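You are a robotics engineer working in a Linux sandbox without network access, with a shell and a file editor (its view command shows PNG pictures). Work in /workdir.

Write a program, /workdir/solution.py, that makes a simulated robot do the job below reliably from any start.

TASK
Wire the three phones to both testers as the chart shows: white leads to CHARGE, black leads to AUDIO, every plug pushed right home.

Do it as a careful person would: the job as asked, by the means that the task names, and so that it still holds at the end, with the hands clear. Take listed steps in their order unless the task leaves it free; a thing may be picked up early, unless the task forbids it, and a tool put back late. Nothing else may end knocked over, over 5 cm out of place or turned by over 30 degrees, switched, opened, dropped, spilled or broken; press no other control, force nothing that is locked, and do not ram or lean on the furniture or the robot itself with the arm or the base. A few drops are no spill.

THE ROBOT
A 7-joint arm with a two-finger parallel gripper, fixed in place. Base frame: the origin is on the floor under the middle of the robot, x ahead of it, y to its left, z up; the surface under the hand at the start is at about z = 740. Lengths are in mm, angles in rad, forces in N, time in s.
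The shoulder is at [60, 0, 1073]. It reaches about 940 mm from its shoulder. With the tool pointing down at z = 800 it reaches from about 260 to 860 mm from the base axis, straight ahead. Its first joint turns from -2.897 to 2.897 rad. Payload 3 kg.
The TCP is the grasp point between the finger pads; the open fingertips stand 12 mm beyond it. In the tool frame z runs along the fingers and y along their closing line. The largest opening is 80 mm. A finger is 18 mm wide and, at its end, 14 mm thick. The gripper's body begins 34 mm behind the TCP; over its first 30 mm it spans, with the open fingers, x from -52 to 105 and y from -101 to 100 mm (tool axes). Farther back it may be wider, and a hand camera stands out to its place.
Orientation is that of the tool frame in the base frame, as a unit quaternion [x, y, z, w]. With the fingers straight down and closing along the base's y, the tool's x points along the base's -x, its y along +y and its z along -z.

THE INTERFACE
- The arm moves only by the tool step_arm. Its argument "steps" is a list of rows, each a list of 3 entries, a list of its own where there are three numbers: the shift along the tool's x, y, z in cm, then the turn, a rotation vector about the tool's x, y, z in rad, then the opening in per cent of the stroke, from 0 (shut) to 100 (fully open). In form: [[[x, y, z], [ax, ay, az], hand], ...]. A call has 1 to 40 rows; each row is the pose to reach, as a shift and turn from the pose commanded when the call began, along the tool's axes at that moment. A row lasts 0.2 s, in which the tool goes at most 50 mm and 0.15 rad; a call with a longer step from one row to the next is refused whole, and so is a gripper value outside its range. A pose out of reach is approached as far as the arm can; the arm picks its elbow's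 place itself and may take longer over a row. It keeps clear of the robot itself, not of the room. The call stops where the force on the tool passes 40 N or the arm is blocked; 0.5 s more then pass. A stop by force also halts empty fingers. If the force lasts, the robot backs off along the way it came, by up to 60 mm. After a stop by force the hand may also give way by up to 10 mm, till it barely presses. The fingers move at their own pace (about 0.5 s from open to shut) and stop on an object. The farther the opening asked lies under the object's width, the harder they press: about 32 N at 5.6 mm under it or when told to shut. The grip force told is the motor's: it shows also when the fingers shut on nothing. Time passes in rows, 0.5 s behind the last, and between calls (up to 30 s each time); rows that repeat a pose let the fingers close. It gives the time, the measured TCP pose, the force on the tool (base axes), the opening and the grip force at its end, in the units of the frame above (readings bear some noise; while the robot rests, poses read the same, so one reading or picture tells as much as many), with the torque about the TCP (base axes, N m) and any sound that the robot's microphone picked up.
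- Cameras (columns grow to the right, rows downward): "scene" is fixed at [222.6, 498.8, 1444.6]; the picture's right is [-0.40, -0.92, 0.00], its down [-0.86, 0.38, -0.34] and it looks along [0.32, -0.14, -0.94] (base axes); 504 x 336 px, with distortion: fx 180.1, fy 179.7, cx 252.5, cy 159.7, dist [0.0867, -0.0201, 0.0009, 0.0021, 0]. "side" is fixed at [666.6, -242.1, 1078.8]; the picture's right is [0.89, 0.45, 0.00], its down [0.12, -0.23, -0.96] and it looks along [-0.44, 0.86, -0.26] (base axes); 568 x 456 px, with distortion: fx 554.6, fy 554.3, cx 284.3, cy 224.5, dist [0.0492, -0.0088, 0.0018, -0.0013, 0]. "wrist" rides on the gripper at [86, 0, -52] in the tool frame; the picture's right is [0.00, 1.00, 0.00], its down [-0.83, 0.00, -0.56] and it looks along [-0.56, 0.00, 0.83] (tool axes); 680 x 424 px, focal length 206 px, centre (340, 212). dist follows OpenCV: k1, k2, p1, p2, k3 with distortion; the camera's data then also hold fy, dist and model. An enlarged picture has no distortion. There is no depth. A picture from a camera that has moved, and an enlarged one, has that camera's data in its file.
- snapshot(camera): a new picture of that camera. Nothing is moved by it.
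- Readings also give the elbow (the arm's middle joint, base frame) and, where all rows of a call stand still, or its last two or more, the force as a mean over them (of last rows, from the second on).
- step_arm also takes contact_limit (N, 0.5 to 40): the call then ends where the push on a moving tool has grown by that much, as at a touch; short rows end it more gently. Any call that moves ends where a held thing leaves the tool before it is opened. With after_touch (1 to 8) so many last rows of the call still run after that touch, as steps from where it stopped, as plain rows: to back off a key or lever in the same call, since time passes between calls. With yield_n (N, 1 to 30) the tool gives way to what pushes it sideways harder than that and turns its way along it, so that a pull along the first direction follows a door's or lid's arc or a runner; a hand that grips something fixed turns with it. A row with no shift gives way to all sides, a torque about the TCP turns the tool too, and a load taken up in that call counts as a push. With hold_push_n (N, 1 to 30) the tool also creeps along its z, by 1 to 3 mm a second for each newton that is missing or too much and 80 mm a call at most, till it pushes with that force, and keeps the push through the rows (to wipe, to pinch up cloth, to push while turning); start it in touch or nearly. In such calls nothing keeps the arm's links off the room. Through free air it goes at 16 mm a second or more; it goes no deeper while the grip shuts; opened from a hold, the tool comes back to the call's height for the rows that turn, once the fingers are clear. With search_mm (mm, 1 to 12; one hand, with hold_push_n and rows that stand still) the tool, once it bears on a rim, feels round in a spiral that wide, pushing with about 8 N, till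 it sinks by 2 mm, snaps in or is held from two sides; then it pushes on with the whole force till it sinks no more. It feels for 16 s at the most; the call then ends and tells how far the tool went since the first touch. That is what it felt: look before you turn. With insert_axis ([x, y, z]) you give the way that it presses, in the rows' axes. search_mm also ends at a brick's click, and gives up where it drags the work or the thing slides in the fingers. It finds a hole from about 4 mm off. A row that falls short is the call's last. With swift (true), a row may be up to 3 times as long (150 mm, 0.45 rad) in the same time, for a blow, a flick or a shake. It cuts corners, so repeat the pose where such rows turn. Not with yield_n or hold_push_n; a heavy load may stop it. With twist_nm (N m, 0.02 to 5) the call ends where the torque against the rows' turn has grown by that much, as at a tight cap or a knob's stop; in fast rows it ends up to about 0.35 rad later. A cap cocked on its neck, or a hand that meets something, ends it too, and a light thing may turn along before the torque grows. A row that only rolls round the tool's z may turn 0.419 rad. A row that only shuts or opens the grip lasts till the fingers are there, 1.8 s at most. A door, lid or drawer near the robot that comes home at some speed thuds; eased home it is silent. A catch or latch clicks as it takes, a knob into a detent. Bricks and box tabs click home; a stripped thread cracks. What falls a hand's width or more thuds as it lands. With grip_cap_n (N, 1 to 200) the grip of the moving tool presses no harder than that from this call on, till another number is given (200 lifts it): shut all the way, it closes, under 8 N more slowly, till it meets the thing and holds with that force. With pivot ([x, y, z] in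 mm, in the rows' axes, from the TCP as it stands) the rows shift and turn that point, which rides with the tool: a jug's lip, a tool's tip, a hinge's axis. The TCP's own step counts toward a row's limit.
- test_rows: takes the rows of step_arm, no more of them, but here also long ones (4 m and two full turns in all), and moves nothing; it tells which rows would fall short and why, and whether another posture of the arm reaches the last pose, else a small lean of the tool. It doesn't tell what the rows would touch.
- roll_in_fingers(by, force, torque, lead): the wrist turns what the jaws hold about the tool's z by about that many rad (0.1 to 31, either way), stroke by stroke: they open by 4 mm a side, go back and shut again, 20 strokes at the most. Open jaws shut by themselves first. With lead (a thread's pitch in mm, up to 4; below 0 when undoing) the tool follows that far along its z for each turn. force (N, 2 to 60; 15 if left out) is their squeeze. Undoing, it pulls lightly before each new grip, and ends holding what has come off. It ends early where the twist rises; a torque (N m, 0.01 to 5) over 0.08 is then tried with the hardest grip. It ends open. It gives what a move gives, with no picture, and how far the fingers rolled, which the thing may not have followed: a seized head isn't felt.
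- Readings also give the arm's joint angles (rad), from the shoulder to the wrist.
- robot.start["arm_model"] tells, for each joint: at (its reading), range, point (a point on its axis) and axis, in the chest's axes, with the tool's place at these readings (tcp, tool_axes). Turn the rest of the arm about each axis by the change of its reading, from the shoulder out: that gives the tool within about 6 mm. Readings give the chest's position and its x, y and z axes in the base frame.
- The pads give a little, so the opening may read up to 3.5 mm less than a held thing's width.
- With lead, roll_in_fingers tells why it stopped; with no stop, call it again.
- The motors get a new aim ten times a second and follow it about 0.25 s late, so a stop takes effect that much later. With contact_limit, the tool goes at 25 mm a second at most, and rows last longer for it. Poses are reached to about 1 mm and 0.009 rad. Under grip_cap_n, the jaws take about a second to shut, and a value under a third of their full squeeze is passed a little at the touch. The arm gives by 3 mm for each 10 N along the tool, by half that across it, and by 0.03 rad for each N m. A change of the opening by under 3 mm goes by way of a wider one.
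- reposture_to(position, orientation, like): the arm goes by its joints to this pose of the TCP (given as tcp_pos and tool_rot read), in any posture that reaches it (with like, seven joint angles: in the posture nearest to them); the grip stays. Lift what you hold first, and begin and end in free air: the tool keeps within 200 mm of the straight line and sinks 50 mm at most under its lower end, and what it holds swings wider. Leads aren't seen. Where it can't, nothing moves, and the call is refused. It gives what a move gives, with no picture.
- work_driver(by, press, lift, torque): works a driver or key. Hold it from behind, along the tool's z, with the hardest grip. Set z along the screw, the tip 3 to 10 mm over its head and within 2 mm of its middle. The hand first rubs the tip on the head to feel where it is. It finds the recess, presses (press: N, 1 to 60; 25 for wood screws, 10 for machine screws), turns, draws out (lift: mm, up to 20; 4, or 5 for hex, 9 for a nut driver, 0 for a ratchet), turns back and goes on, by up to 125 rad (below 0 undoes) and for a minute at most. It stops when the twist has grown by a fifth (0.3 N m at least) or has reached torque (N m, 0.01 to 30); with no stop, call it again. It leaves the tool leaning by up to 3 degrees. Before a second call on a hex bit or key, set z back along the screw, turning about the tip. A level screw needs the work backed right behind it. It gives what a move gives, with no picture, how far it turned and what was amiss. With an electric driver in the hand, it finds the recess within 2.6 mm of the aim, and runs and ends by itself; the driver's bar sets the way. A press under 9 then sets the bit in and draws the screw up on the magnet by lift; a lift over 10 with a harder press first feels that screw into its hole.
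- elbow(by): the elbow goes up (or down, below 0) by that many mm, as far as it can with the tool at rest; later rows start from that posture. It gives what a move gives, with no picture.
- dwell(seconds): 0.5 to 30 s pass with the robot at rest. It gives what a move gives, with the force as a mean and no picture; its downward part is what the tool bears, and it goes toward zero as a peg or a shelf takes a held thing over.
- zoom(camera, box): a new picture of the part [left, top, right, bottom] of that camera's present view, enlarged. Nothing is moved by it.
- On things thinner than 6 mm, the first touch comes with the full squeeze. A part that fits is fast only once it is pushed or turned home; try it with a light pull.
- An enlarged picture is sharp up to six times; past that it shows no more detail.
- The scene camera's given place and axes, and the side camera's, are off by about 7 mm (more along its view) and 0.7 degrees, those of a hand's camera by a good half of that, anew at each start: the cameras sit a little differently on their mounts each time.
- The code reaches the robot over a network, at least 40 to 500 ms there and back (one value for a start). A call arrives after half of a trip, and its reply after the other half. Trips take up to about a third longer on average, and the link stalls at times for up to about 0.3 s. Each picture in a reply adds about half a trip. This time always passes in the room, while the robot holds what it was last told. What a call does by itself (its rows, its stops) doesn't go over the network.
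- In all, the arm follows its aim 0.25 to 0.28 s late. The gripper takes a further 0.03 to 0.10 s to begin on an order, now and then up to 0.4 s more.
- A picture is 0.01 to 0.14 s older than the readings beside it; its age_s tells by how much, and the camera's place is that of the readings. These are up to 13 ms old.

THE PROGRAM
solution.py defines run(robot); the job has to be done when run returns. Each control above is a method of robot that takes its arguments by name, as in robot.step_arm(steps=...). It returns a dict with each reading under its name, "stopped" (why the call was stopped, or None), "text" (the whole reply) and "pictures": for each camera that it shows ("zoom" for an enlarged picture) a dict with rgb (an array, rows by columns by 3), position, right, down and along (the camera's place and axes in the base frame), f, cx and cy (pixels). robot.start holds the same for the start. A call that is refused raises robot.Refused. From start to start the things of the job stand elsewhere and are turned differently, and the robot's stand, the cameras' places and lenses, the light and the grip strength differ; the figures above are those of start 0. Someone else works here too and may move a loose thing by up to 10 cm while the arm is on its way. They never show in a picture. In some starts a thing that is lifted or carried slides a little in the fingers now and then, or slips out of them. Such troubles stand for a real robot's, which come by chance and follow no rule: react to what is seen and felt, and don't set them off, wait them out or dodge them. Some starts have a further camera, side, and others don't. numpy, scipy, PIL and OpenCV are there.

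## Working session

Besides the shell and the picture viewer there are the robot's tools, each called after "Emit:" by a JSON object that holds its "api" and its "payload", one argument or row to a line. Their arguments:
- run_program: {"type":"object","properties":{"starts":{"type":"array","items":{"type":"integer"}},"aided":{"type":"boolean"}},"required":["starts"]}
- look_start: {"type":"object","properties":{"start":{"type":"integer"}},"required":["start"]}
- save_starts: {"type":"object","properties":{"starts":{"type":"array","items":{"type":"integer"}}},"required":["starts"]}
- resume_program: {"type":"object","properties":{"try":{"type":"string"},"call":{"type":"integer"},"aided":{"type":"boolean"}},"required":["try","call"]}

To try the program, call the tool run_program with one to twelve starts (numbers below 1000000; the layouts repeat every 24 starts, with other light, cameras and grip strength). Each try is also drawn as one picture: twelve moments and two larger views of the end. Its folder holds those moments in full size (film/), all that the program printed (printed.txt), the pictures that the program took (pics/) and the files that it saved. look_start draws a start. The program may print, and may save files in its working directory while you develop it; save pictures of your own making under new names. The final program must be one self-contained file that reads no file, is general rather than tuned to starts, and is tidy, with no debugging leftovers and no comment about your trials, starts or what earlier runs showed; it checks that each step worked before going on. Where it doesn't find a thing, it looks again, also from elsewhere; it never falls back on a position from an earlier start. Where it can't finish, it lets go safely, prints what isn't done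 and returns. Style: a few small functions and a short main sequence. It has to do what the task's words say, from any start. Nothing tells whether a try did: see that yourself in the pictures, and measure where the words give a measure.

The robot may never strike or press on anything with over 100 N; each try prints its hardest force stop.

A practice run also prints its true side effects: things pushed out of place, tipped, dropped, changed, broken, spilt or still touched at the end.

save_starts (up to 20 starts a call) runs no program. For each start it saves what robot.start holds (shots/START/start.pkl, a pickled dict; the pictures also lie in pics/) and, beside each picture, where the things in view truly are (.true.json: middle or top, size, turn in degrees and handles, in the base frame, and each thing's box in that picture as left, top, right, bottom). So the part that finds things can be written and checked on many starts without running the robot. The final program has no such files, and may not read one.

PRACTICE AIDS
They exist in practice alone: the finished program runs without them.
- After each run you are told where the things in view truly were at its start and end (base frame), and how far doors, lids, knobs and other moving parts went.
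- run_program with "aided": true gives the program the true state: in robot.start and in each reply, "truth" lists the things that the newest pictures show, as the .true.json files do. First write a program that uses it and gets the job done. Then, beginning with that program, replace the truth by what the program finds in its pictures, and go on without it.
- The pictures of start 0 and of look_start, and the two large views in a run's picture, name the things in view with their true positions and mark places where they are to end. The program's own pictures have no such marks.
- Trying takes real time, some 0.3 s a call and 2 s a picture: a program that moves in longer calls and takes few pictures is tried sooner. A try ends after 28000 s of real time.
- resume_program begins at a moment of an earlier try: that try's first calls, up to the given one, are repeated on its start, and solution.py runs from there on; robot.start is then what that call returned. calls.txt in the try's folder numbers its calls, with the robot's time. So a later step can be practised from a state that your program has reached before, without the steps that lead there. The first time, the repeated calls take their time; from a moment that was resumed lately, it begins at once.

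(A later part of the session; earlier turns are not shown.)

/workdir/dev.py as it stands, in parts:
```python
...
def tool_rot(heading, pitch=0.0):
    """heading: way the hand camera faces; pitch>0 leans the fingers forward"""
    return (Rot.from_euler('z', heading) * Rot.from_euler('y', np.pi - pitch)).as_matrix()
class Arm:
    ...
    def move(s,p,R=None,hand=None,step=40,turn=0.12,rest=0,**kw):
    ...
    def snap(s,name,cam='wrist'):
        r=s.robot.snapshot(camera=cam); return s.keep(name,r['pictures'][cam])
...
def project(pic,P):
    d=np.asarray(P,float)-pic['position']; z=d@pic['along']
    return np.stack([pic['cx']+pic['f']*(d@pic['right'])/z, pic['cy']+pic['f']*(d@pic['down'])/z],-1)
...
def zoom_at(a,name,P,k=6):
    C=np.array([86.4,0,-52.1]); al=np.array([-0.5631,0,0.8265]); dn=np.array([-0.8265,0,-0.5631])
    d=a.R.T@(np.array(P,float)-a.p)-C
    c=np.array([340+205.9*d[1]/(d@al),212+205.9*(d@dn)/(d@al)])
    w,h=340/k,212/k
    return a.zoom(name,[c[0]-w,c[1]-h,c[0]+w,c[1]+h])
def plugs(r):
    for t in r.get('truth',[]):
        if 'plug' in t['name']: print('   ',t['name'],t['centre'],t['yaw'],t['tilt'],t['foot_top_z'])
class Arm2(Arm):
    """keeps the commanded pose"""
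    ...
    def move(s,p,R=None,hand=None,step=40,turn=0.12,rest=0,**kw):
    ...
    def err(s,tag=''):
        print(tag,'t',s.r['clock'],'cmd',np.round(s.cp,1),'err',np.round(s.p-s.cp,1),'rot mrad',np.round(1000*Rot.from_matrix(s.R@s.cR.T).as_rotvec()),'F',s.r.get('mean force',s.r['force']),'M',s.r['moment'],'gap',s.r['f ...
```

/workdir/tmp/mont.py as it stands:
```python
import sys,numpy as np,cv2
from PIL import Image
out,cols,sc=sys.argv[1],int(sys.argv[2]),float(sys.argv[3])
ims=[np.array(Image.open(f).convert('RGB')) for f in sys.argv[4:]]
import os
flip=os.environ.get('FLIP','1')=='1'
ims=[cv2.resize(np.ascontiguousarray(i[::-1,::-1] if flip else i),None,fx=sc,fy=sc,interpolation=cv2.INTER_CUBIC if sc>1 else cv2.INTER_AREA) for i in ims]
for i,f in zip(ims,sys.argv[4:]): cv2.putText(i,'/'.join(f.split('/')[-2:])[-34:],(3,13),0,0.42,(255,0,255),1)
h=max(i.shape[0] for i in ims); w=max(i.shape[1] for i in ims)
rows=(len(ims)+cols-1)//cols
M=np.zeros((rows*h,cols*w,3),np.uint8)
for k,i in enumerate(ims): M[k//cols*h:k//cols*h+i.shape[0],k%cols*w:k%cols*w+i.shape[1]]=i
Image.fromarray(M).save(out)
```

```bash
cd /workdir; cat runs/006_start2/printed.txt
```

```text
 t 2.4 cmd [610. 162. 800.] err [-1.3 -0.5  0. ] rot mrad [-4.  4. -3.] F [0.5, 0.3, 0.3] M [0.02, 0.02, -0.03] gap 31.9 
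rest t 3.6 cmd [610. 162. 800.] err [-0.1 -0.3  0.1] rot mrad [-2. -0. -3.] F [-0.1, -0.31, -0.03] M [-0.02, 0.01, -0.01] gap 31.9 
rest t 5.0 cmd [610. 162. 800.] err [-0.1 -0.3  0.2] rot mrad [-2. -0. -3.] F [0.25, 0.17, -0.03] M [0.02, 0.04, 0.02] gap 31.9 
rest t 6.2 cmd [610. 162. 800.] err [-0.1 -0.3  0.1] rot mrad [-2. -0. -3.] F [0.09, -0.06, -0.22] M [-0.01, -0.05, 0.02] gap 31.9 
 t 7.0 cmd [610. 162. 760.] err [-1.7 -2.   0.3] rot mrad [-2. -0. -1.] F [-0.6, 0.6, 0.3] M [-0.03, -0.03, 0.02] gap 31.9 
rest t 8.2 cmd [610. 162. 760.] err [-2.  -2.2  0.1] rot mrad [-2. -0. -3.] F [-0.02, -0.05, -0.16] M [-0.04, -0.02, 0.01] gap 31.9 
small t 9.0 cmd [610.  162.3 760. ] err [-1.1 -1.2  0. ] rot mrad [-2. -0. -3.] F [0.3, 0.5, -1.1] M [-0.03, 0.01, 0.01] gap 31.9 
small t 9.8 cmd [610.  162.6 760. ] err [-0.2 -0.5 -0.1] rot mrad [-2. -0. -3.] F [0.6, -0.4, -0.7] M [0.03, -0.04, -0.02] gap 31.9 
small t 10.6 cmd [610.  162.9 760. ] err [-0.2 -0.9  0. ] rot mrad [-2. -0. -3.] F [-0.5, -0.3, -0.7] M [-0.03, -0.02, 0.01] gap 31.9 
small t 11.4 cmd [610.  162.6 760. ] err [-0.2 -0.6  0. ] rot mrad [-2. -0. -3.] F [0.4, -0.3, 0.3] M [0.0, 0.0, -0.02] gap 31.9 
small t 12.2 cmd [610.  162.3 760. ] err [-0.2 -0.3  0. ] rot mrad [-2. -0. -3.] F [-0.5, 0.5, 0.0] M [0.01, 0.01, 0.01] gap 31.9 
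small t 13.0 cmd [610. 162. 760.] err [-0.2  0.   0. ] rot mrad [-2. -0. -3.] F [0.5, -0.4, -0.3] M [0.0, 0.0, 0.0] gap 31.9 
small t 13.8 cmd [610.  162.  760.3] err [-0.2  0.  -0.3] rot mrad [-2. -0. -3.] F [-0.3, 1.0, 0.1] M [0.02, -0.02, 0.0] gap 31.9 
small t 14.6 cmd [610.  162.  760.6] err [-0.3  0.1  0.6] rot mrad [-2. -2. -3.] F [-0.5, 0.5, 0.0] M [0.0, -0.02, -0.01] gap 31.9 
small t 15.4 cmd [610.  162.  760.3] err [-0.4 -0.1 -0.3] rot mrad [-2. -0. -3.] F [-0.2, 0.1, -0.4] M [0.01, 0.01, -0.03] gap 31.9 
small t 16.2 cmd [610. 162. 760.] err [-0.3 -0.1  0.2] rot mrad [-2. -0. -3.] F [0.7, 0.1, -1.0] M [-0.03, -0.02, 0.0] gap 31.9 
small t 17.0 cmd [610.  162.  759.7] err [-0.2  0.  -0.7] rot mrad [-2. -0. -3.] F [0.0, -0.5, -0.9] M [0.03, 0.01, 0.0] gap 31.9 
small t 17.8 cmd [610.  162.  759.4] err [-0.1  0.  -0.1] rot mrad [-2. -0. -3.] F [-0.9, -0.1, -0.9] M [-0.02, 0.0, 0.03] gap 31.9 
 t 19.0 cmd [607.  162.  753.3] err [-0.6  0.7  0.2] rot mrad [-2. -0. -3.] F [-0.12, 0.22, -0.08] M [-0.01, 0.0, 0.0] gap 31.9 
shut t 20.0 cmd [607.  162.  753.3] err [-0.5  0.7  0.3] rot mrad [-2. -0. -3.] F [0.22, -0.13, 0.1] M [0.03, -0.01, 0.01] gap 14.6 
lift t 20.8 cmd [607. 162. 790.] err [-0.4 -1.6 -0.2] rot mrad [-4. -0. -3.] F [0.5, -0.4, 0.3] M [-0.02, -0.02, 0.02] gap 14.6 
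front t 22.8 cmd [660. 272. 784.] err [-0.8 -0.7 -0.2] rot mrad [4. 2. 4.] F [-3.6, -1.9, -0.4] M [-0.02, -0.01, -0.03] gap 14.4 
rest t 24.0 cmd [660. 272. 784.] err [-0.8 -0.7 -0.2] rot mrad [4. 2. 4.] F [-2.8, -0.35, -0.55] M [-0.05, 0.0, -0.01] gap 14.4 
--- 0 0 t 25.2 cmd [660. 272. 784.] err [-0.8 -0.6 -0.1] rot mrad [4. 2. 4.] F [-2.74, -0.01, -0.52] M [0.0, 0.0, 0.0] gap 14.4 
push t 26.5 cmd [659. 272. 784.] err [ 0.  -0.6  0.7] rot mrad [4. 2. 2.] F [-1.3, 0.5, -0.6] M [0.01, 0.01, 0.0] gap 14.4 stop
dwell t 27.6 cmd [659. 272. 784.] err [ 0.  -0.9  0.7] rot mrad [4. 2. 2.] F [-1.1, 0.31, -0.09] M [-0.02, 0.02, 0.0] gap 14.4 
--- 1 0 t 29.6 cmd [660. 273. 784.] err [-1.  -0.8 -0.1] rot mrad [2. 4. 0.] F [-2.48, -0.55, 0.23] M [-0.02, 0.03, -0.02] gap 14.4 
push t 31.0 cmd [659.2 273.  784. ] err [ 0.   0.1 -1.1] rot mrad [2. 6. 0.] F [-1.6, -0.8, -0.3] M [0.0, -0.02, -0.02] gap 14.4 stop
dwell t 32.1 cmd [659.2 273.  784. ] err [-0.2 -0.1  0. ] rot mrad [2. 6. 0.] F [-0.62, 0.15, -0.31] M [-0.02, 0.02, 0.01] gap 14.4 
--- 2 0 t 34.1 cmd [660. 274. 784.] err [-0.8 -0.2 -0.3] rot mrad [2. 0. 0.] F [-2.69, -0.62, -0.14] M [-0.01, 0.0, -0.02] gap 14.4 
push t 35.3 cmd [659.2 274.  784. ] err [ 0.  -0.1 -0.8] rot mrad [0. 4. 0.] F [-1.6, 0.0, 0.1] M [0.0, 0.0, -0.03] gap 14.4 stop
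dwell t 36.4 cmd [659.2 274.  784. ] err [-0.1  0.   0.2] rot mrad [0. 4. 0.] F [-0.95, -0.01, -0.01] M [0.01, 0.01, -0.02] gap 14.4 
--- -1 0 t 38.4 cmd [660. 271. 784.] err [-0.7  0.6  0.7] rot mrad [0. 4. 0.] F [-1.96, 0.04, -0.52] M [0.01, 0.05, 0.01] gap 14.4 
push t 39.5 cmd [659.3 271.  784. ] err [0.  0.3 0.9] rot mrad [0. 4. 0.] F [-1.9, 0.2, -0.4] M [0.02, 0.04, 0.03] gap 14.4 stop
dwell t 40.6 cmd [659.3 271.  784. ] err [-0.4 -0.8  0.5] rot mrad [0. 4. 0.] F [-0.98, 0.04, 0.03] M [0.0, -0.01, -0.01] gap 14.4 
--- -2 0 t 42.6 cmd [660. 270. 784.] err [-1.1  0.1  0.2] rot mrad [0. 6. 0.] F [-3.06, 0.49, 0.18] M [0.02, -0.01, 0.02] gap 14.4 
push t 43.8 cmd [658.9 270.  784. ] err [0. 0. 0.] rot mrad [0. 4. 0.] F [-1.7, -0.6, 0.1] M [0.02, 0.01, 0.0] gap 14.4 stop
dwell t 44.9 cmd [658.9 270.  784. ] err [0.  0.1 0. ] rot mrad [0. 4. 0.] F [-0.72, 0.05, 0.18] M [-0.01, 0.02, -0.02] gap 14.4 
--- 0 1 t 46.9 cmd [660. 272. 785.] err [-0.9  0.  -0.7] rot mrad [-2.  8. -2.] F [-4.89, -1.66, -1.01] M [-0.01, 0.07, -0.08] gap 14.4 
push t 48.1 cmd [659.1 272.  785. ] err [0.  0.  0.5] rot mrad [0. 4. 0.] F [-1.0, -0.5, -0.2] M [0.0, -0.01, -0.04] gap 14.4 stop
dwell t 49.3 cmd [659.1 272.  785. ] err [ 0.  -0.1  0.3] rot mrad [0. 4. 0.] F [-0.64, 0.01, -0.03] M [0.01, 0.01, 0.0] gap 14.4 
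--- 0 2 t 51.3 cmd [660. 272. 786.] err [-0.9  0.2 -1.4] rot mrad [0. 6. 0.] F [-3.05, -0.64, 0.72] M [-0.01, 0.05, -0.01] gap 14.4 
push t 52.6 cmd [659.1 272.  786. ] err [ 0.   0.3 -1.1] rot mrad [-2.  8. -2.] F [-0.9, 0.2, 0.6] M [-0.01, -0.02, 0.0] gap 14.4 stop
dwell t 53.7 cmd [659.1 272.  786. ] err [-0.1  0.4  0. ] rot mrad [ 0.  0. -2.] F [-0.75, -0.23, 0.05] M [-0.02, 0.01, -0.01] gap 14.4 
--- 0 -1 t 55.7 cmd [660. 272. 783.] err [-1.   0.5 -0.2] rot mrad [-2.  2. -2.] F [-2.78, -0.08, -0.28] M [0.0, 0.02, 0.0] gap 14.4 
push t 57.0 cmd [659. 272. 783.] err [ 0.   0.4 -0.2] rot mrad [-2.  6. -4.] F [-1.0, -0.1, 0.6] M [-0.02, 0.0, 0.04] gap 14.4 stop
dwell t 58.1 cmd [659. 272. 783.] err [ 0.   0.5 -0.2] rot mrad [-2.  6. -4.] F [-0.73, -0.18, -0.21] M [0.0, 0.03, -0.01] gap 14.4 
--- 0 -2 t 60.2 cmd [660. 272. 782.] err [-0.9  1.   0.4] rot mrad [-2.  6. -4.] F [-3.27, -0.63, 0.58] M [0.02, 0.02, -0.01] gap 14.4 
push t 61.6 cmd [659.2 272.  782. ] err [0.  1.1 0. ] rot mrad [-2.  2. -0.] F [-2.5, 0.7, -1.2] M [0.03, 0.01, 0.02] gap 14.4 stop
dwell t 62.7 cmd [659.2 272.  782. ] err [-0.1  1.1 -0.1] rot mrad [-2.  2. -0.] F [-1.36, 0.12, -0.18] M [-0.01, 0.0, 0.01] gap 14.4 
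    wide white plug [649.0, 388.0, 744.0] -97.0 90 [740.0, 748.0]
    slim white plug [644.0, 346.0, 743.0] -97.0 90 [740.0, 746.0]
    wide white plug [562.0, 265.0, 744.0] -89.0 90 [740.0, 748.0]
    slim white plug [562.0, 223.0, 743.0] -89.0 90 [740.0, 746.0]
    wide white plug [665.0, 273.0, 771.0] -90.0 94 [766.0, 777.0]
    slim white plug [614.0, 120.0, 743.0] -99.0 90 [740.0, 746.0]
    black plug [611.0, 72.0, 744.0] -95.0 90 [740.0, 748.0]
    black plug [607.0, 30.0, 744.0] -95.0 90 [740.0, 748.0]
    black plug [583.0, -20.0, 744.0] -101.0 90 [740.0, 748.0]
    black plug [574.0, -61.0, 744.0] -101.0 90 [740.0, 748.0]
```

View /workdir/runs/006_start2/film.png

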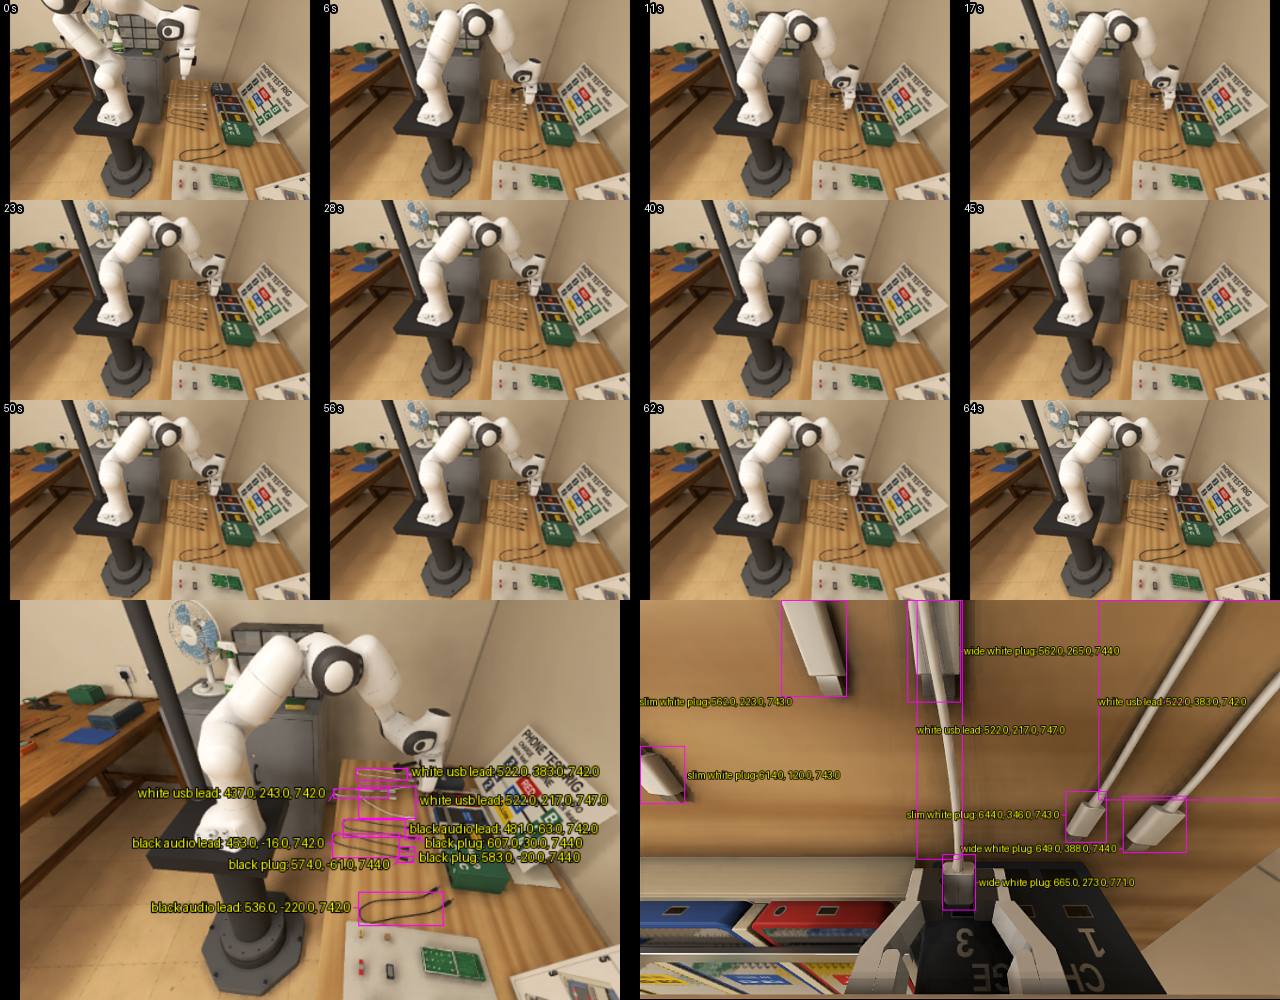

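View /workdir/runs/006_start2/front.png

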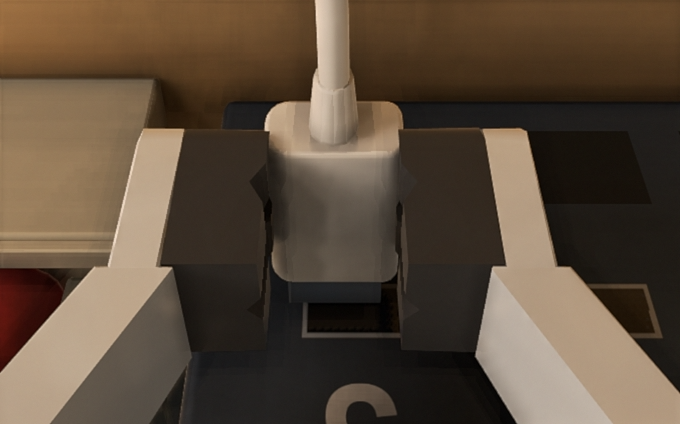

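```bash
cd /workdir; cat > solution.py <<'E'
import sys; sys.path.insert(0,'/workdir')
from dev import *
import time
def run(robot):
    a=Arm2(robot); t=time.time()
    k=0
    for y in (-88,25,110,195,307):
        for yaw,pitch,roll,back,up in [(0,0,0,50,40),(35,0,0,70,50),(-35,0,0,70,50),(0,30,0,60,40),(0,10,20,70,70),(0,10,-20,70,70)]:
            R=tool_rot(np.radians(yaw),np.radians(pitch))
            R=Rot.from_euler('x',roll,degrees=True).as_matrix()@R
            T=np.array([686,y,775.])
            h=np.array([np.cos(np.radians(yaw)),np.sin(np.radians(yaw)),0])
            a.move(T-h*back+[0,0,up],R,100,rest=3)
            zoom_at(a,f'c{k:02d}',T,3); k+=1
    R=tool_rot(0)
    a.move([600,110,900],R,100,rest=2); a.snap('mid')
    a.move([600,110,1000],R,100,rest=2); a.snap('hi')
    a.move([600,110,950],tool_rot(0,0.5),100,rest=2); a.snap('chart')
    a.move([500,110,950],tool_rot(0,0.5),100,rest=2); a.snap('chart2')
    print(time.time()-t)
E
```

```text
(no output)
```

Emit:
{"api": "run_program", "payload": {
  "starts": [2]
}}

```text
start 2: the program ran to its end; ended at 98 s after 68 calls; force stops 0; side effects: none; picture: runs/007_start2/film.png
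truly, at the start (base frame, mm): white usb lead middle [522.0, 383.0, 742.0]; wide white plug middle [649.0, 388.0, 744.0], turned -97.0 degrees; slim white plug middle [644.0, 346.0, 743.0], turned -97.0 degrees; white usb lead middle [437.0, 243.0, 742.0]; wide white plug middle [562.0, 265.0, 744.0], turned -89.0 degrees; slim white plug middle [562.0, 223.0, 743.0], turned -89.0 degrees; white usb lead middle [487.0, 138.0, 742.0]; wide white plug middle [612.0, 162.0, 744.0], turned -89.0 degrees; slim white plug middle [613.0, 120.0, 743.0], turned -89.0 degrees; black audio lead middle [481.0, 63.0, 742.0]; black plug middle [611.0, 72.0, 744.0], turned -95.0 degrees; black plug middle [607.0, 30.0, 744.0], turned -95.0 degrees; black audio lead middle [453.0, -16.0, 742.0]; black plug middle [583.0, -20.0, 744.0], turned -101.0 degrees; black plug middle [574.0, -61.0, 744.0], turned -101.0 degrees; black audio lead middle [536.0, -220.0, 742.0]
truly, at the end (base frame, mm): white usb lead middle [522.0, 383.0, 742.0]; wide white plug middle [649.0, 388.0, 744.0], turned -97.0 degrees; slim white plug middle [644.0, 346.0, 743.0], turned -97.0 degrees; white usb lead middle [437.0, 243.0, 742.0]; wide white plug middle [562.0, 265.0, 744.0], turned -89.0 degrees; slim white plug middle [562.0, 223.0, 743.0], turned -89.0 degrees; white usb lead middle [487.0, 138.0, 742.0]; wide white plug middle [612.0, 162.0, 744.0], turned -89.0 degrees; slim white plug middle [613.0, 120.0, 743.0], turned -89.0 degrees; black audio lead middle [481.0, 63.0, 742.0]; black plug middle [611.0, 72.0, 744.0], turned -95.0 degrees; black plug middle [607.0, 30.0, 744.0], turned -95.0 degrees; black audio lead middle [453.0, -16.0, 742.0]; black plug middle [583.0, -20.0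, 744.0], turned -101.0 degrees; black plug middle [574.0, -61.0, 744.0], turned -101.0 degrees; black audio lead middle [536.0, -220.0, 742.0]
123.43609881401062
```

```bash
cd /workdir; D=runs/007_start2; python3 tmp/mont.py tmp/a.png 6 0.45 $D/c??.png $D/mid.png $D/hi.png $D/chart*.png
```

```text
(no output)
```

View /workdir/tmp/a.png

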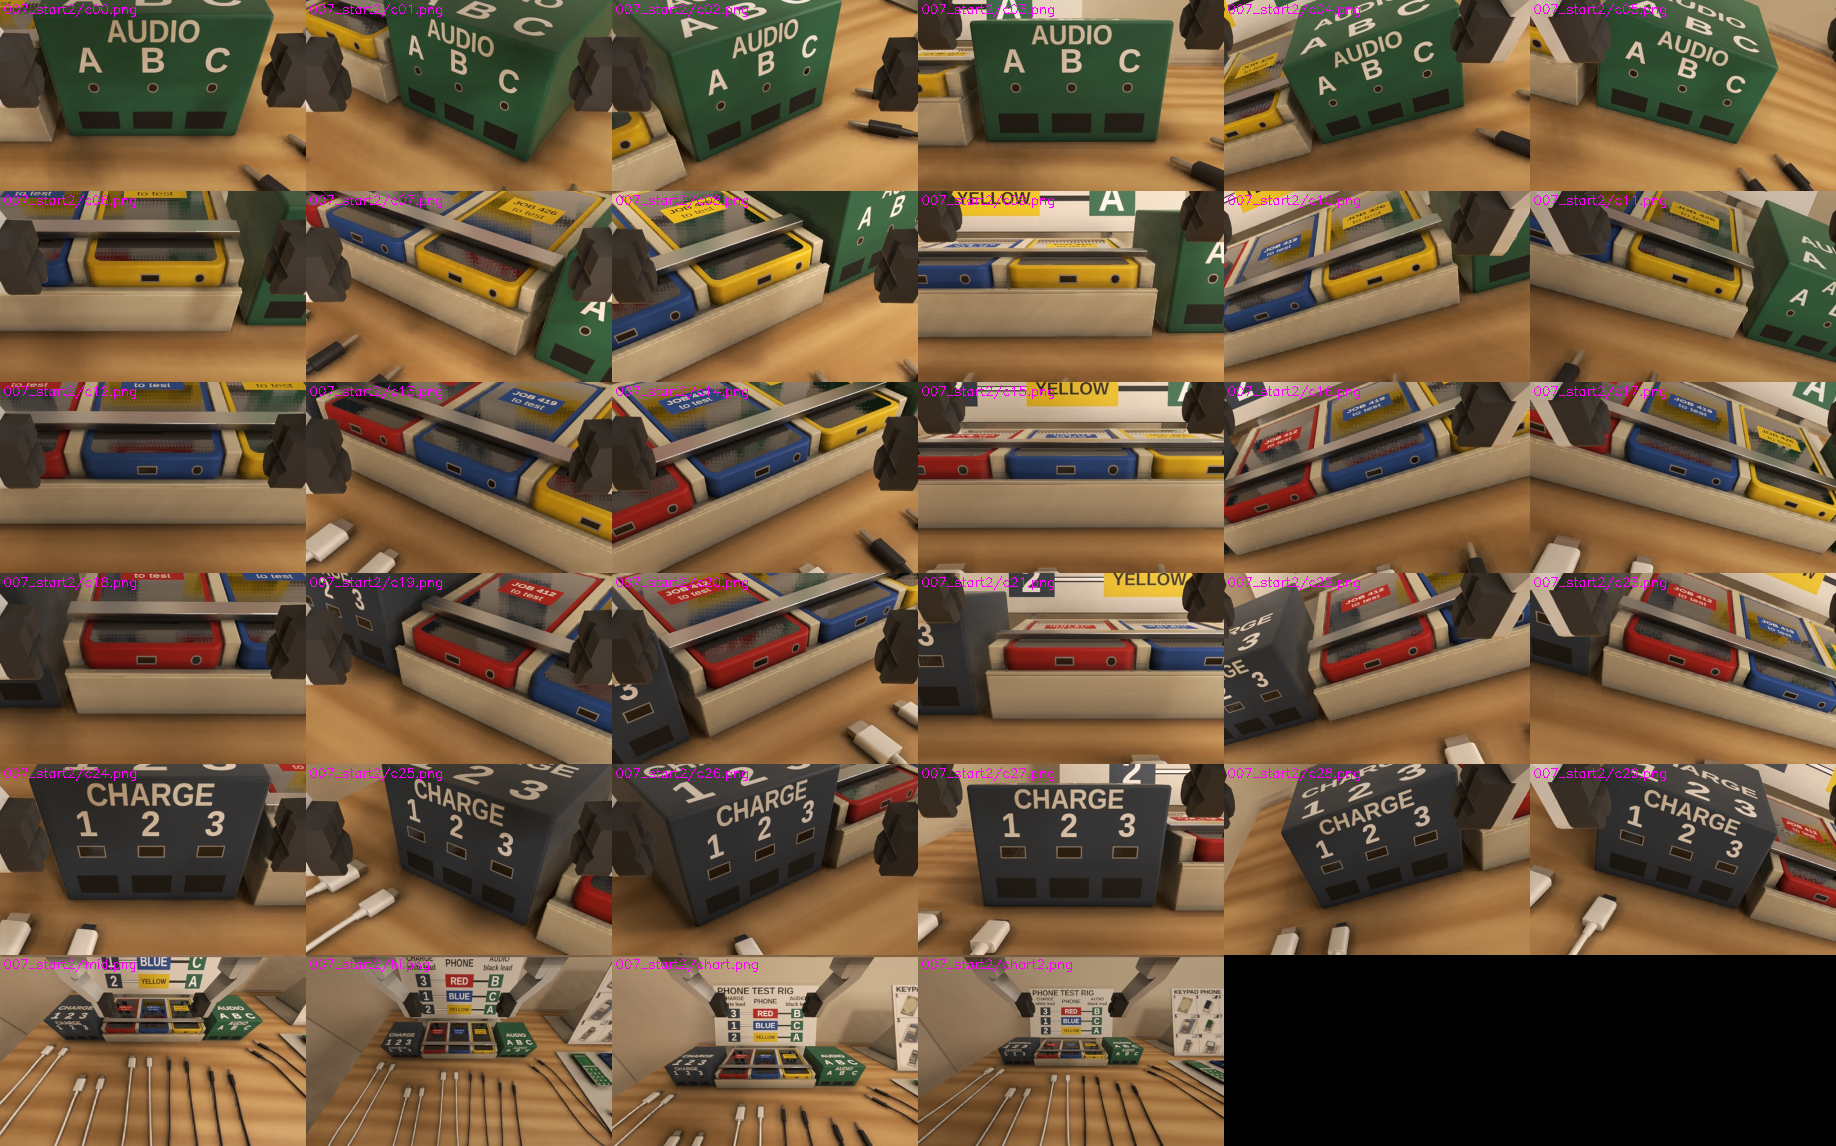

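```bash
cd /workdir; cat > tmp/ba.py <<'E'
import sys; sys.path.insert(0,'/workdir')
from dev import *
from scipy.optimize import least_squares
np.set_printoptions(precision=2,suppress=True,linewidth=150)
D='runs/007_start2/'
pics=[pickle.load(open(D+f'c{k:02d}.pkl','rb')) for k in range(30)]
S=np.array([[686,y,775.] for y in (341,307,273,198,170,112,84,26,-2,-55,-89,-123)])
kind='aaacjcjcjjjj'
size={'a':(15.6,7.2),'c':(11.1,5.1),'j':(6,6)}
def fix(p,x):
    A=np.array([p['right'],p['down'],p['along']]).T
    u,_,vt=np.linalg.svd(A); A=u@vt
    B=A@Rot.from_rotvec(x[3:6]).as_matrix()
    q=dict(p); q.update(position=p['position']+A@x[:3],right=B[:,0],down=B[:,1],along=B[:,2],f=p['f']*(1+x[6]),cx=p['cx']+x[7],cy=p['cy']+x[8]); return q
res=0.15
def templ(k):
    w,h=size[k]; a,b=np.meshgrid(np.arange(-int((w/2+1.2)/res),int((w/2+1.2)/res)+1)*res,np.arange(-int((h/2+1.2)/res),int((h/2+1.2)/res)+1)*res)
    d=np.hypot(a,b)-w/2 if k=='j' else np.maximum(abs(a)-w/2,abs(b)-h/2)
    return np.exp(-((d+0.35)/0.4)**2).astype(np.float32)
def find(p,P,k,rad):
    T=templ(k); n=int(rad/res); ny,nx=T.shape[0]//2+n,T.shape[1]//2+n
    a,b=np.meshgrid(np.arange(-nx,nx+1)*res,np.arange(-ny,ny+1)*res)
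    W=P+np.stack([0*a,a,b],-1); uv=project(p,W).astype(np.float32)
    c=project(p,P)
    if not(40<c[0]<640 and 30<c[1]<394): return None
    im=cv2.remap(p['rgb'].min(2).astype(np.float32),uv[...,0],uv[...,1],cv2.INTER_LINEAR,borderMode=cv2.BORDER_REPLICATE)
    m=cv2.matchTemplate(im,T,cv2.TM_CCOEFF_NORMED); i,j=np.unravel_index(m.argmax(),m.shape)
    if min(i,j)<1 or max(i,j)>=2*n: return None
    di=(m[i-1,j]-m[i+1,j])/(2*(m[i-1,j]+m[i+1,j]-2*m[i,j])); dj=(m[i,j-1]-m[i,j+1])/(2*(m[i,j-1]+m[i,j+1]-2*m[i,j]))
    return m[i,j],project(p,P+[0,(j+dj-n)*res,(i+di-n)*res])
x=np.zeros(9)
for rad,free in ((9,6),(3,6),(2,6),(2,9)):
    obs=[]
    for i,p in enumerate(pics):
        for s in range(12):
            f=find(fix(p,x),S[s],kind[s],rad)
            if f and f[0]>0.6: obs.append((i,s,f[1],f[0]))
    def r(v):
        xx=np.r_[v[:free],np.zeros(9-free)]
        P=[fix(p,xx) for p in pics]; Z=v[free:].reshape(-1,3)
        return np.concatenate([project(P[i],Z[s])-uv for i,s,uv,_ in obs])
    o=least_squares(r,np.r_[x[:free],S.ravel()],loss='soft_l1',f_scale=0.5)
    x=np.r_[o.x[:free],np.zeros(9-free)]; S=o.x[free:].reshape(-1,3)
    print(len(obs),'rms',np.sqrt(np.mean(o.fun**2)),np.median(abs(o.fun)),'cam',x[:3],np.degrees(x[3:6]),x[6:]*[100,1,1],'score',np.percentile([o[3] for o in obs],[5,50]))
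    if rad==2: print(S.T)
    if free==6: np.save('tmp/x2.npy',x)
p=pics[0]; print({k:v for k,v in p.items() if k!='rgb'})
for p in pics[:8]:
    print(p['R'].T@(p['position']-p['tcp']),np.round(p['R'].T@p['along'],4)*100)
E
python3 tmp/ba.py
```

```text
104 rms 0.4643441506332179 0.2705962588806301 cam [ 1.13 -3.33  2.4 ] [ 0.08 -0.12  0.05] [0. 0. 0.] score [0.72 0.88]
103 rms 0.43936026205569206 0.23631381182704558 cam [ 1.15 -3.31  2.39] [ 0.09 -0.12  0.06] [0. 0. 0.] score [0.72 0.88]
103 rms 0.44136454800194447 0.23691263129686035 cam [ 1.15 -3.32  2.39] [ 0.09 -0.12  0.06] [0. 0. 0.] score [0.72 0.88]
[[ 685.    685.06  685.05  684.9   684.84  684.74  684.87  684.78  684.84  684.82  684.78  684.79]
 [ 339.98  307.6   275.54  198.87  171.86  112.88   85.87   26.91   -0.08  -56.07  -88.05 -120.04]
 [ 774.84  774.79  774.81  774.81  774.9   774.93  774.88  774.88  774.86  775.04  775.12  775.1 ]]
103 rms 0.4341060636823572 0.25306422321339994 cam [ 0.99 -3.37  2.37] [ 0.11 -0.2   0.08] [-0.   -1.45 -0.54] score [0.72 0.88]
[[ 684.99  685.08  685.04  684.9   684.85  684.75  684.87  684.81  684.84  684.83  684.78  684.8 ]
 [ 339.98  307.59  275.52  198.86  171.84  112.86   85.85   26.88   -0.1   -56.09  -88.06 -120.05]
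 [ 774.85  774.78  774.81  774.82  774.9   774.94  774.89  774.88  774.88  775.05  775.12  775.1 ]]
{'position': array([548.8, -87.5, 867.5]), 'right': array([-0.,  1.,  0.]), 'down': array([0.83, 0.  , 0.56]), 'along': array([ 0.56,  0.  , -0.83]), 'f': 616.8, 'cx': 344.5, 'cy': -35.1, 'age_s': 0.035, 'tcp': array([634.8, -87.5, 815.2]), 'R': array([[-1.,  0.,  0.],
       [ 0.,  1.,  0.],
       [ 0.,  0., -1.]]), 'gap': 80.0}
[ 86.    0.  -52.3] [-56.21   0.03  82.71]
[ 86.28  -0.19 -52.3 ] [-56.14   0.1   82.74]
[ 86.12  -0.15 -51.86] [-56.28   0.11  82.66]
[ 86.16  -0.14 -52.14] [-56.11  -0.06  82.78]
[ 85.89  -0.21 -52.67] [-56.18   0.1   82.73]
[ 86.23  -0.17 -51.93] [-56.2    0.11  82.7 ]
[ 86.    -0.2  -51.87] [-56.19   0.13  82.72]
[ 86.16  -0.39 -52.06] [-56.23  -0.01  82.69]
```

```bash
cd /workdir; cat >> dev.py <<'E'
def fix(p,x):
    A=np.array([p['right'],p['down'],p['along']]).T
    u,_,vt=np.linalg.svd(A); A=u@vt
    B=A@Rot.from_rotvec(x[3:6]).as_matrix()
    q=dict(p); q.update(position=p['position']+A@x[:3],right=B[:,0],down=B[:,1],along=B[:,2]); return q
def rect(p,O,U,V,ur,vr,res,grid=5):
    a,b=np.meshgrid(np.arange(ur[0],ur[1],res),np.arange(vr[0],vr[1],res))
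    W=np.array(O,float)+a[...,None]*np.array(U,float)+b[...,None]*np.array(V,float)
    uv=project(p,W).astype(np.float32)
    im=cv2.remap(p['rgb'],uv[...,0],uv[...,1],cv2.INTER_CUBIC)
    if grid:
        for g in np.arange(np.ceil(ur[0]/grid)*grid,ur[1],grid):
            x=int(round((g-ur[0])/res)); im[::4,min(x,im.shape[1]-1)]=(0,255,255) if g else (255,0,0); cv2.putText(im,str(int(g)),(x+1,10),0,0.33,(255,255,255))
        for g in np.arange(np.ceil(vr[0]/grid)*grid,vr[1],grid):
            y=int(round((g-vr[0])/res)); im[min(y,im.shape[0]-1),::4]=(0,255,255) if g else (255,0,0); cv2.putText(im,str(int(g)),(1,y-1),0,0.33,(255,255,255))
    return im
E
cat > tmp/m.py <<'E'
import sys; sys.path.insert(0,'/workdir')
from dev import *
x=np.load('tmp/x2.npy'); D='runs/005_start2/'
L=lambda n: fix(pickle.load(open(D+n+'.pkl','rb')),x)
rows=[]
for n,c,yaw,zs in [('w',(612,162),1,(748,746.2)),('s',(613,120),1,(746,744.2)),('b',(611,72),-5,(744,))]:
    p=L('top_'+n); U=[np.cos(np.radians(yaw)),np.sin(np.radians(yaw)),0]; V=[U[1],-U[0],0]
    r=[rect(p,[*c,z],U,V,(-40,30),(-12,12),0.08) for z in (zs+(748,))[:2]]
    rows.append(np.hstack(r))
Image.fromarray(np.vstack(rows)).save('tmp/a.png')
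E
python3 tmp/m.py
```

```text
(no output)
```

View /workdir/tmp/a.png

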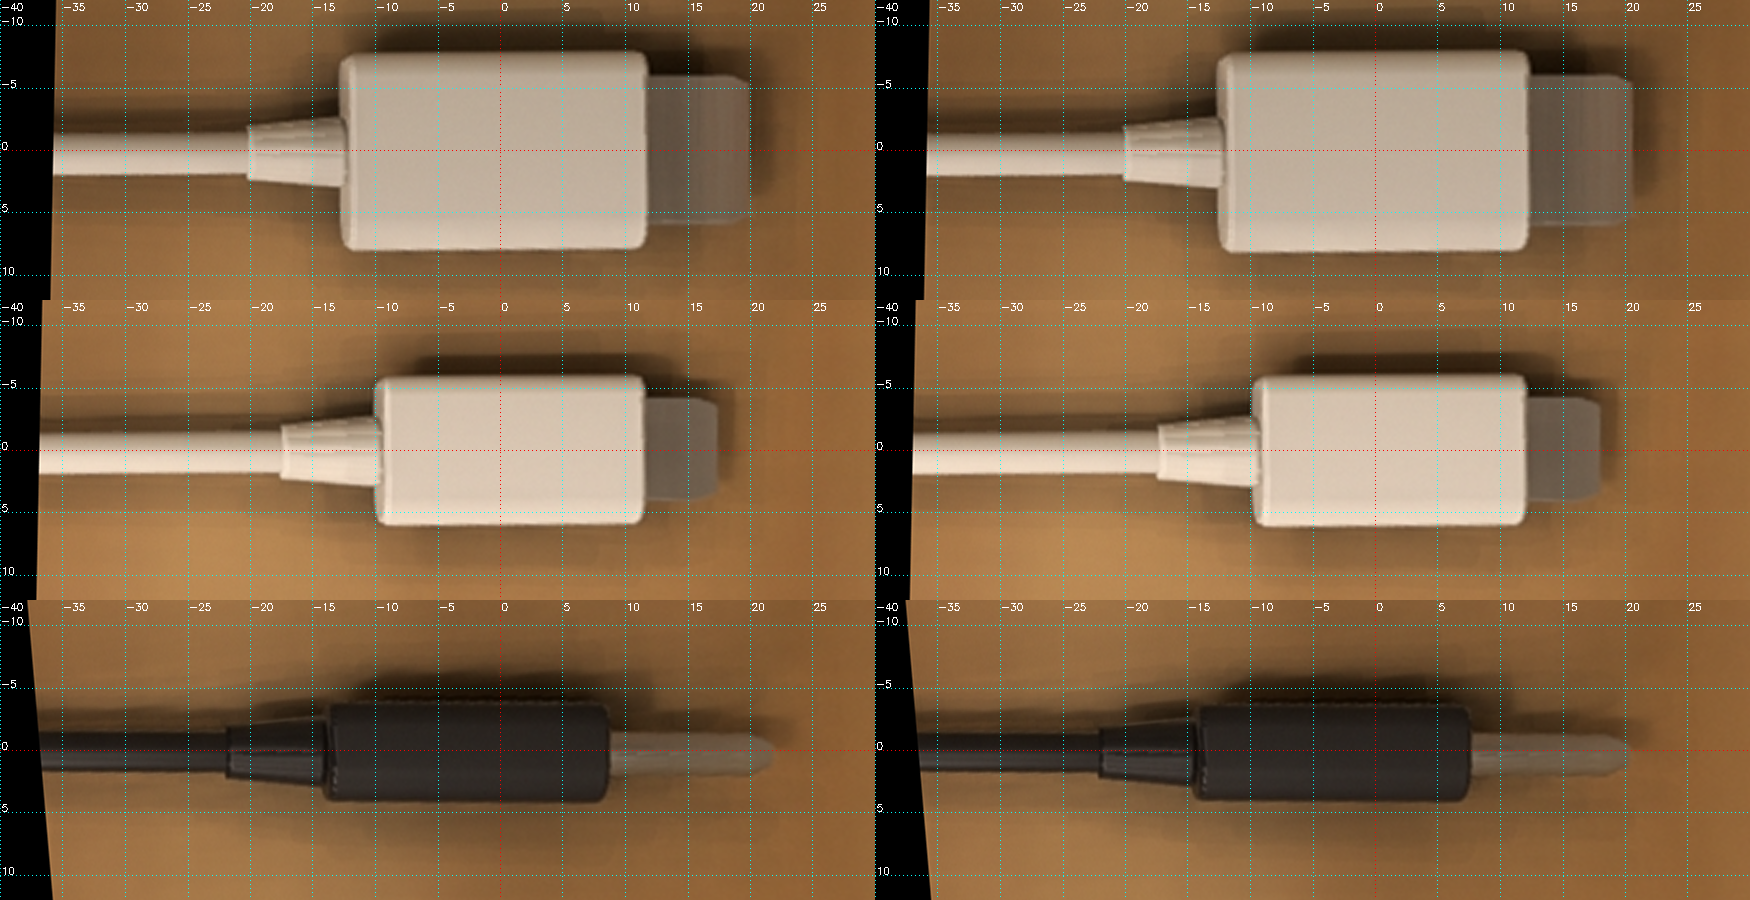

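```bash
cd /workdir; cat >> dev.py <<'E'
def settle(a,P,R,tol=0.35,n=5):
    a.move(P,R,rest=1)
    for i in range(n):
        e=np.array(P)-a.p
        if np.abs(e).max()<tol: break
        a.move(a.cp+np.clip(e,-1,1)*0.5,R,rest=0)
def extra(a):
    print('     ',[l for l in a.r['text'].split('\n') if not l.split(':')[0] in ('clock','tcp_pos','tool_rot','force','mean force','moment','finger_gap','gripper_force','joint angles','elbow','chest position','chest axes',"joints allow a turn about the tool's z of",'truth')])
E
cat > solution.py <<'E'
import sys; sys.path.insert(0,'/workdir')
from dev import *
import time
G=dict(w=(11.5,9,16,9.0),s=(11,7,12,10.0),b=(8,14,8,9.0))
def one(a,tag,k,c,yaw,sy):
    front,tip,w,drop=G[k]
    R=tool_rot(np.radians(yaw)); h=np.array([np.cos(np.radians(yaw)),np.sin(np.radians(yaw)),0])
    g=np.array([*c,753.])+h*(front-14)
    a.move(g+[0,0,50],R,(w+10)/.8); a.move(g+[0,0,8],R); settle(a,g,R); a.err('grasp')
    drop+=a.p[2]-753
    a.move(a.cp,R,0); a.err('shut')
    a.move(g+[0,0,40],R,step=20)
    R=tool_rot(0)
    T=np.array([684.85-14-tip,sy,775+drop])
    a.move(T+[-20,0,8],R,step=25); settle(a,T-[3,0,0],R); a.err('front'); print('want',T)
    zoom_at(a,tag+'front',a.p+[10,0,-9],5); plugs({'truth':[t for t in a.r['truth'] if t['centre'][2]>760 and abs(t['centre'][1]-sy)<10]})
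    for i in range(tip+3+6):
        a.move(a.cp+[1,0,0],rest=2); a.err(f'in {a.p[0]-T[0]:.1f}'); 
        if a.r.get('sound') or 'click' in a.r['text']: extra(a)
        if a.r['mean force'][0]<-18: break
    zoom_at(a,tag+'in',a.p+[10,0,-9],5); plugs({'truth':[t for t in a.r['truth'] if t['centre'][2]>760 and abs(t['centre'][1]-sy)<10]})
    a.move(a.p*[1,0,0]+a.cp*[0,1,1],R)
    a.move(a.cp,R,(w+6)/.8,rest=1); a.err('open')
    a.move(a.cp+[0,0,40],R,step=15); a.err('up')
    zoom_at(a,tag+'done',[680,sy,770],4); plugs({'truth':[t for t in a.r['truth'] if t['centre'][2]>760 and abs(t['centre'][1]-sy)<10]})
def run(robot):
    a=Arm2(robot)
    one(a,'w','w',(612,162),1,275.8)
    a.snap('x'); plugs(a.r)
    one(a,'s','s',(614,121),-10,198.9)
    one(a,'b','b',(611,72),-5,171.9)
    a.move([600,110,900],tool_rot(0),100,rest=2); a.snap('mid'); plugs(a.r)
E
```

```text
(no output)
```

Emit:
{"api": "run_program", "payload": {
  "starts": [2],
  "aided": true
}}

```text
start 2: the program ran to its end; ended at 127 s after 121 calls; force stops 0; side effects: none; picture: runs/008_start2/film.png
truly, at the start (base frame, mm): white usb lead middle [522.0, 383.0, 742.0]; wide white plug middle [649.0, 388.0, 744.0], turned -97.0 degrees; slim white plug middle [644.0, 346.0, 743.0], turned -97.0 degrees; white usb lead middle [437.0, 243.0, 742.0]; wide white plug middle [562.0, 265.0, 744.0], turned -89.0 degrees; slim white plug middle [562.0, 223.0, 743.0], turned -89.0 degrees; white usb lead middle [487.0, 138.0, 742.0]; wide white plug middle [612.0, 162.0, 744.0], turned -89.0 degrees; slim white plug middle [613.0, 120.0, 743.0], turned -89.0 degrees; black audio lead middle [481.0, 63.0, 742.0]; black plug middle [611.0, 72.0, 744.0], turned -95.0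 degrees; black plug middle [607.0, 30.0, 744.0], turned -95.0 degrees; black audio lead middle [453.0, -16.0, 742.0]; black plug middle [583.0, -20.0, 744.0], turned -101.0 degrees; black plug middle [574.0, -61.0, 744.0], turned -101.0 degrees; black audio lead middle [536.0, -220.0, 742.0]
truly, at the end (base frame, mm): white usb lead middle [522.0, 383.0, 742.0]; wide white plug middle [649.0, 388.0, 744.0], turned -97.0 degrees; slim white plug middle [644.0, 346.0, 743.0], turned -97.0 degrees; white usb lead middle [437.0, 243.0, 742.0]; wide white plug middle [562.0, 265.0, 744.0], turned -89.0 degrees; slim white plug middle [562.0, 223.0, 743.0], turned -89.0 degrees; white usb lead middle [551.0, 244.0, 757.0]; wide white plug middle [674.0, 276.0, 775.0], turned -90.0 degrees; slim white plug middle [674.0, 200.0, 775.0], turned -91.0 degrees; black audio lead middle [525.0, 132.0, 749.0]; black plug middle [677.0, 173.0, 775.0], turned -90.0 degrees; black plug middle [608.0, 30.0, 744.0], turned -101.0 degrees; black audio lead middle [453.0, -16.0, 742.0]; black plug middle [583.0, -20.0, 744.0], turned -101.0 degrees; black plug middle [574.0, -61.0, 744.0], turned -101.0 degrees; black audio lead middle [536.0, -220.0, 742.0]
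0.6 -0.3] rot mrad [-4.  2.  2.] F [-3.85, -0.39, 1.26] M [0.02, -0.03, -0.02] gap 6.5 
in 8.9 t 110.3 cmd [667.3 171.4 783.7] err [-1.5  0.6 -0.3] rot mrad [-4.  4.  2.] F [-5.57, -1.14, 1.35] M [0.01, 0.01, -0.03] gap 6.5 
in 9.0 t 111.6 cmd [668.3 171.4 783.7] err [-2.4  0.5 -0.3] rot mrad [-4.  4.  4.] F [-6.37, 0.43, 2.05] M [-0.02, 0.01, 0.0] gap 6.5 
in 9.9 t 112.8 cmd [669.3 171.4 783.7] err [-2.6  0.6 -0.2] rot mrad [-4.  4.  2.] F [-7.41, -1.25, 2.92] M [-0.01, -0.01, -0.01] gap 6.5 
in 10.2 t 114.0 cmd [670.3 171.4 783.7] err [-3.2  0.6 -0.2] rot mrad [-4.  6.  2.] F [-9.45, -1.35, 3.37] M [0.01, -0.03, -0.01] gap 6.5 
in 11.9 t 115.1 cmd [671.3 171.4 783.7] err [-2.5  0.5  0. ] rot mrad [-4.  4.  4.] F [-8.01, 0.06, 3.12] M [-0.02, 0.01, 0.01] gap 6.5 
in 12.6 t 116.3 cmd [672.3 171.4 783.7] err [-2.8  0.6  0.1] rot mrad [-4.  4.  2.] F [-7.87, -1.42, 2.78] M [0.02, 0.01, -0.02] gap 6.5 
in 14.4 t 117.5 cmd [673.3 171.4 783.7] err [-2.1  0.6  0. ] rot mrad [-4.  6.  2.] F [-8.19, -1.29, 2.19] M [0.0, 0.0, -0.01] gap 6.5 
in 14.9 t 118.7 cmd [674.3 171.4 783.7] err [-2.6  0.6  0. ] rot mrad [-6.  8.  2.] F [-11.59, -1.52, 4.22] M [-0.05, 0.03, -0.11] gap 6.5 
in 14.9 t 120.0 cmd [675.3 171.4 783.7] err [-3.6  0.6  0. ] rot mrad [-4.  8.  4.] F [-12.62, -0.62, 4.12] M [0.01, 0.04, -0.03] gap 6.5 
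in 14.9 t 121.2 cmd [676.3 171.4 783.7] err [-4.6  0.6  0.1] rot mrad [-4.  8.  4.] F [-15.71, -0.76, 5.28] M [-0.01, -0.01, 0.0] gap 6.5 
    black plug [677.0, 172.0, 775.0] -90.0 90 [771.0, 779.0]
open t 123.7 cmd [671.7 171.4 783.7] err [ 0.   0.6 -0.1] rot mrad [-4.  2.  2.] F [-0.28, -0.49, -0.03] M [0.04, 0.02, 0.01] gap 13.8 
up t 124.9 cmd [671.7 171.4 823.6] err [-1.   0.9 -0.3] rot mrad [-2.  2.  2.] F [-0.6, -0.3, -0.6] M [0.02, -0.03, -0.04] gap 13.8 
    black plug [677.0, 173.0, 775.0] -90.0 90 [771.0, 779.0]
    wide white plug [649.0, 388.0, 744.0] -97.0 90 [740.0, 748.0]
    slim white plug [644.0, 346.0, 743.0] -97.0 90 [740.0, 746.0]
    wide white plug [562.0, 265.0, 744.0] -89.0 90 [740.0, 748.0]
    slim white plug [562.0, 223.0, 743.0] -89.0 90 [740.0, 746.0]
    wide white plug [674.0, 276.0, 775.0] -90.0 90 [771.0, 779.0]
    slim white plug [674.0, 200.0, 775.0] -91.0 91 [771.0, 778.0]
    black plug [677.0, 173.0, 775.0] -90.0 90 [771.0, 779.0]
    black plug [608.0, 30.0, 744.0] -101.0 90 [740.0, 748.0]
    black plug [583.0, -20.0, 744.0] -101.0 90 [740.0, 748.0]
    black plug [574.0, -61.0, 744.0] -101.0 90 [740.0, 748.0]
```

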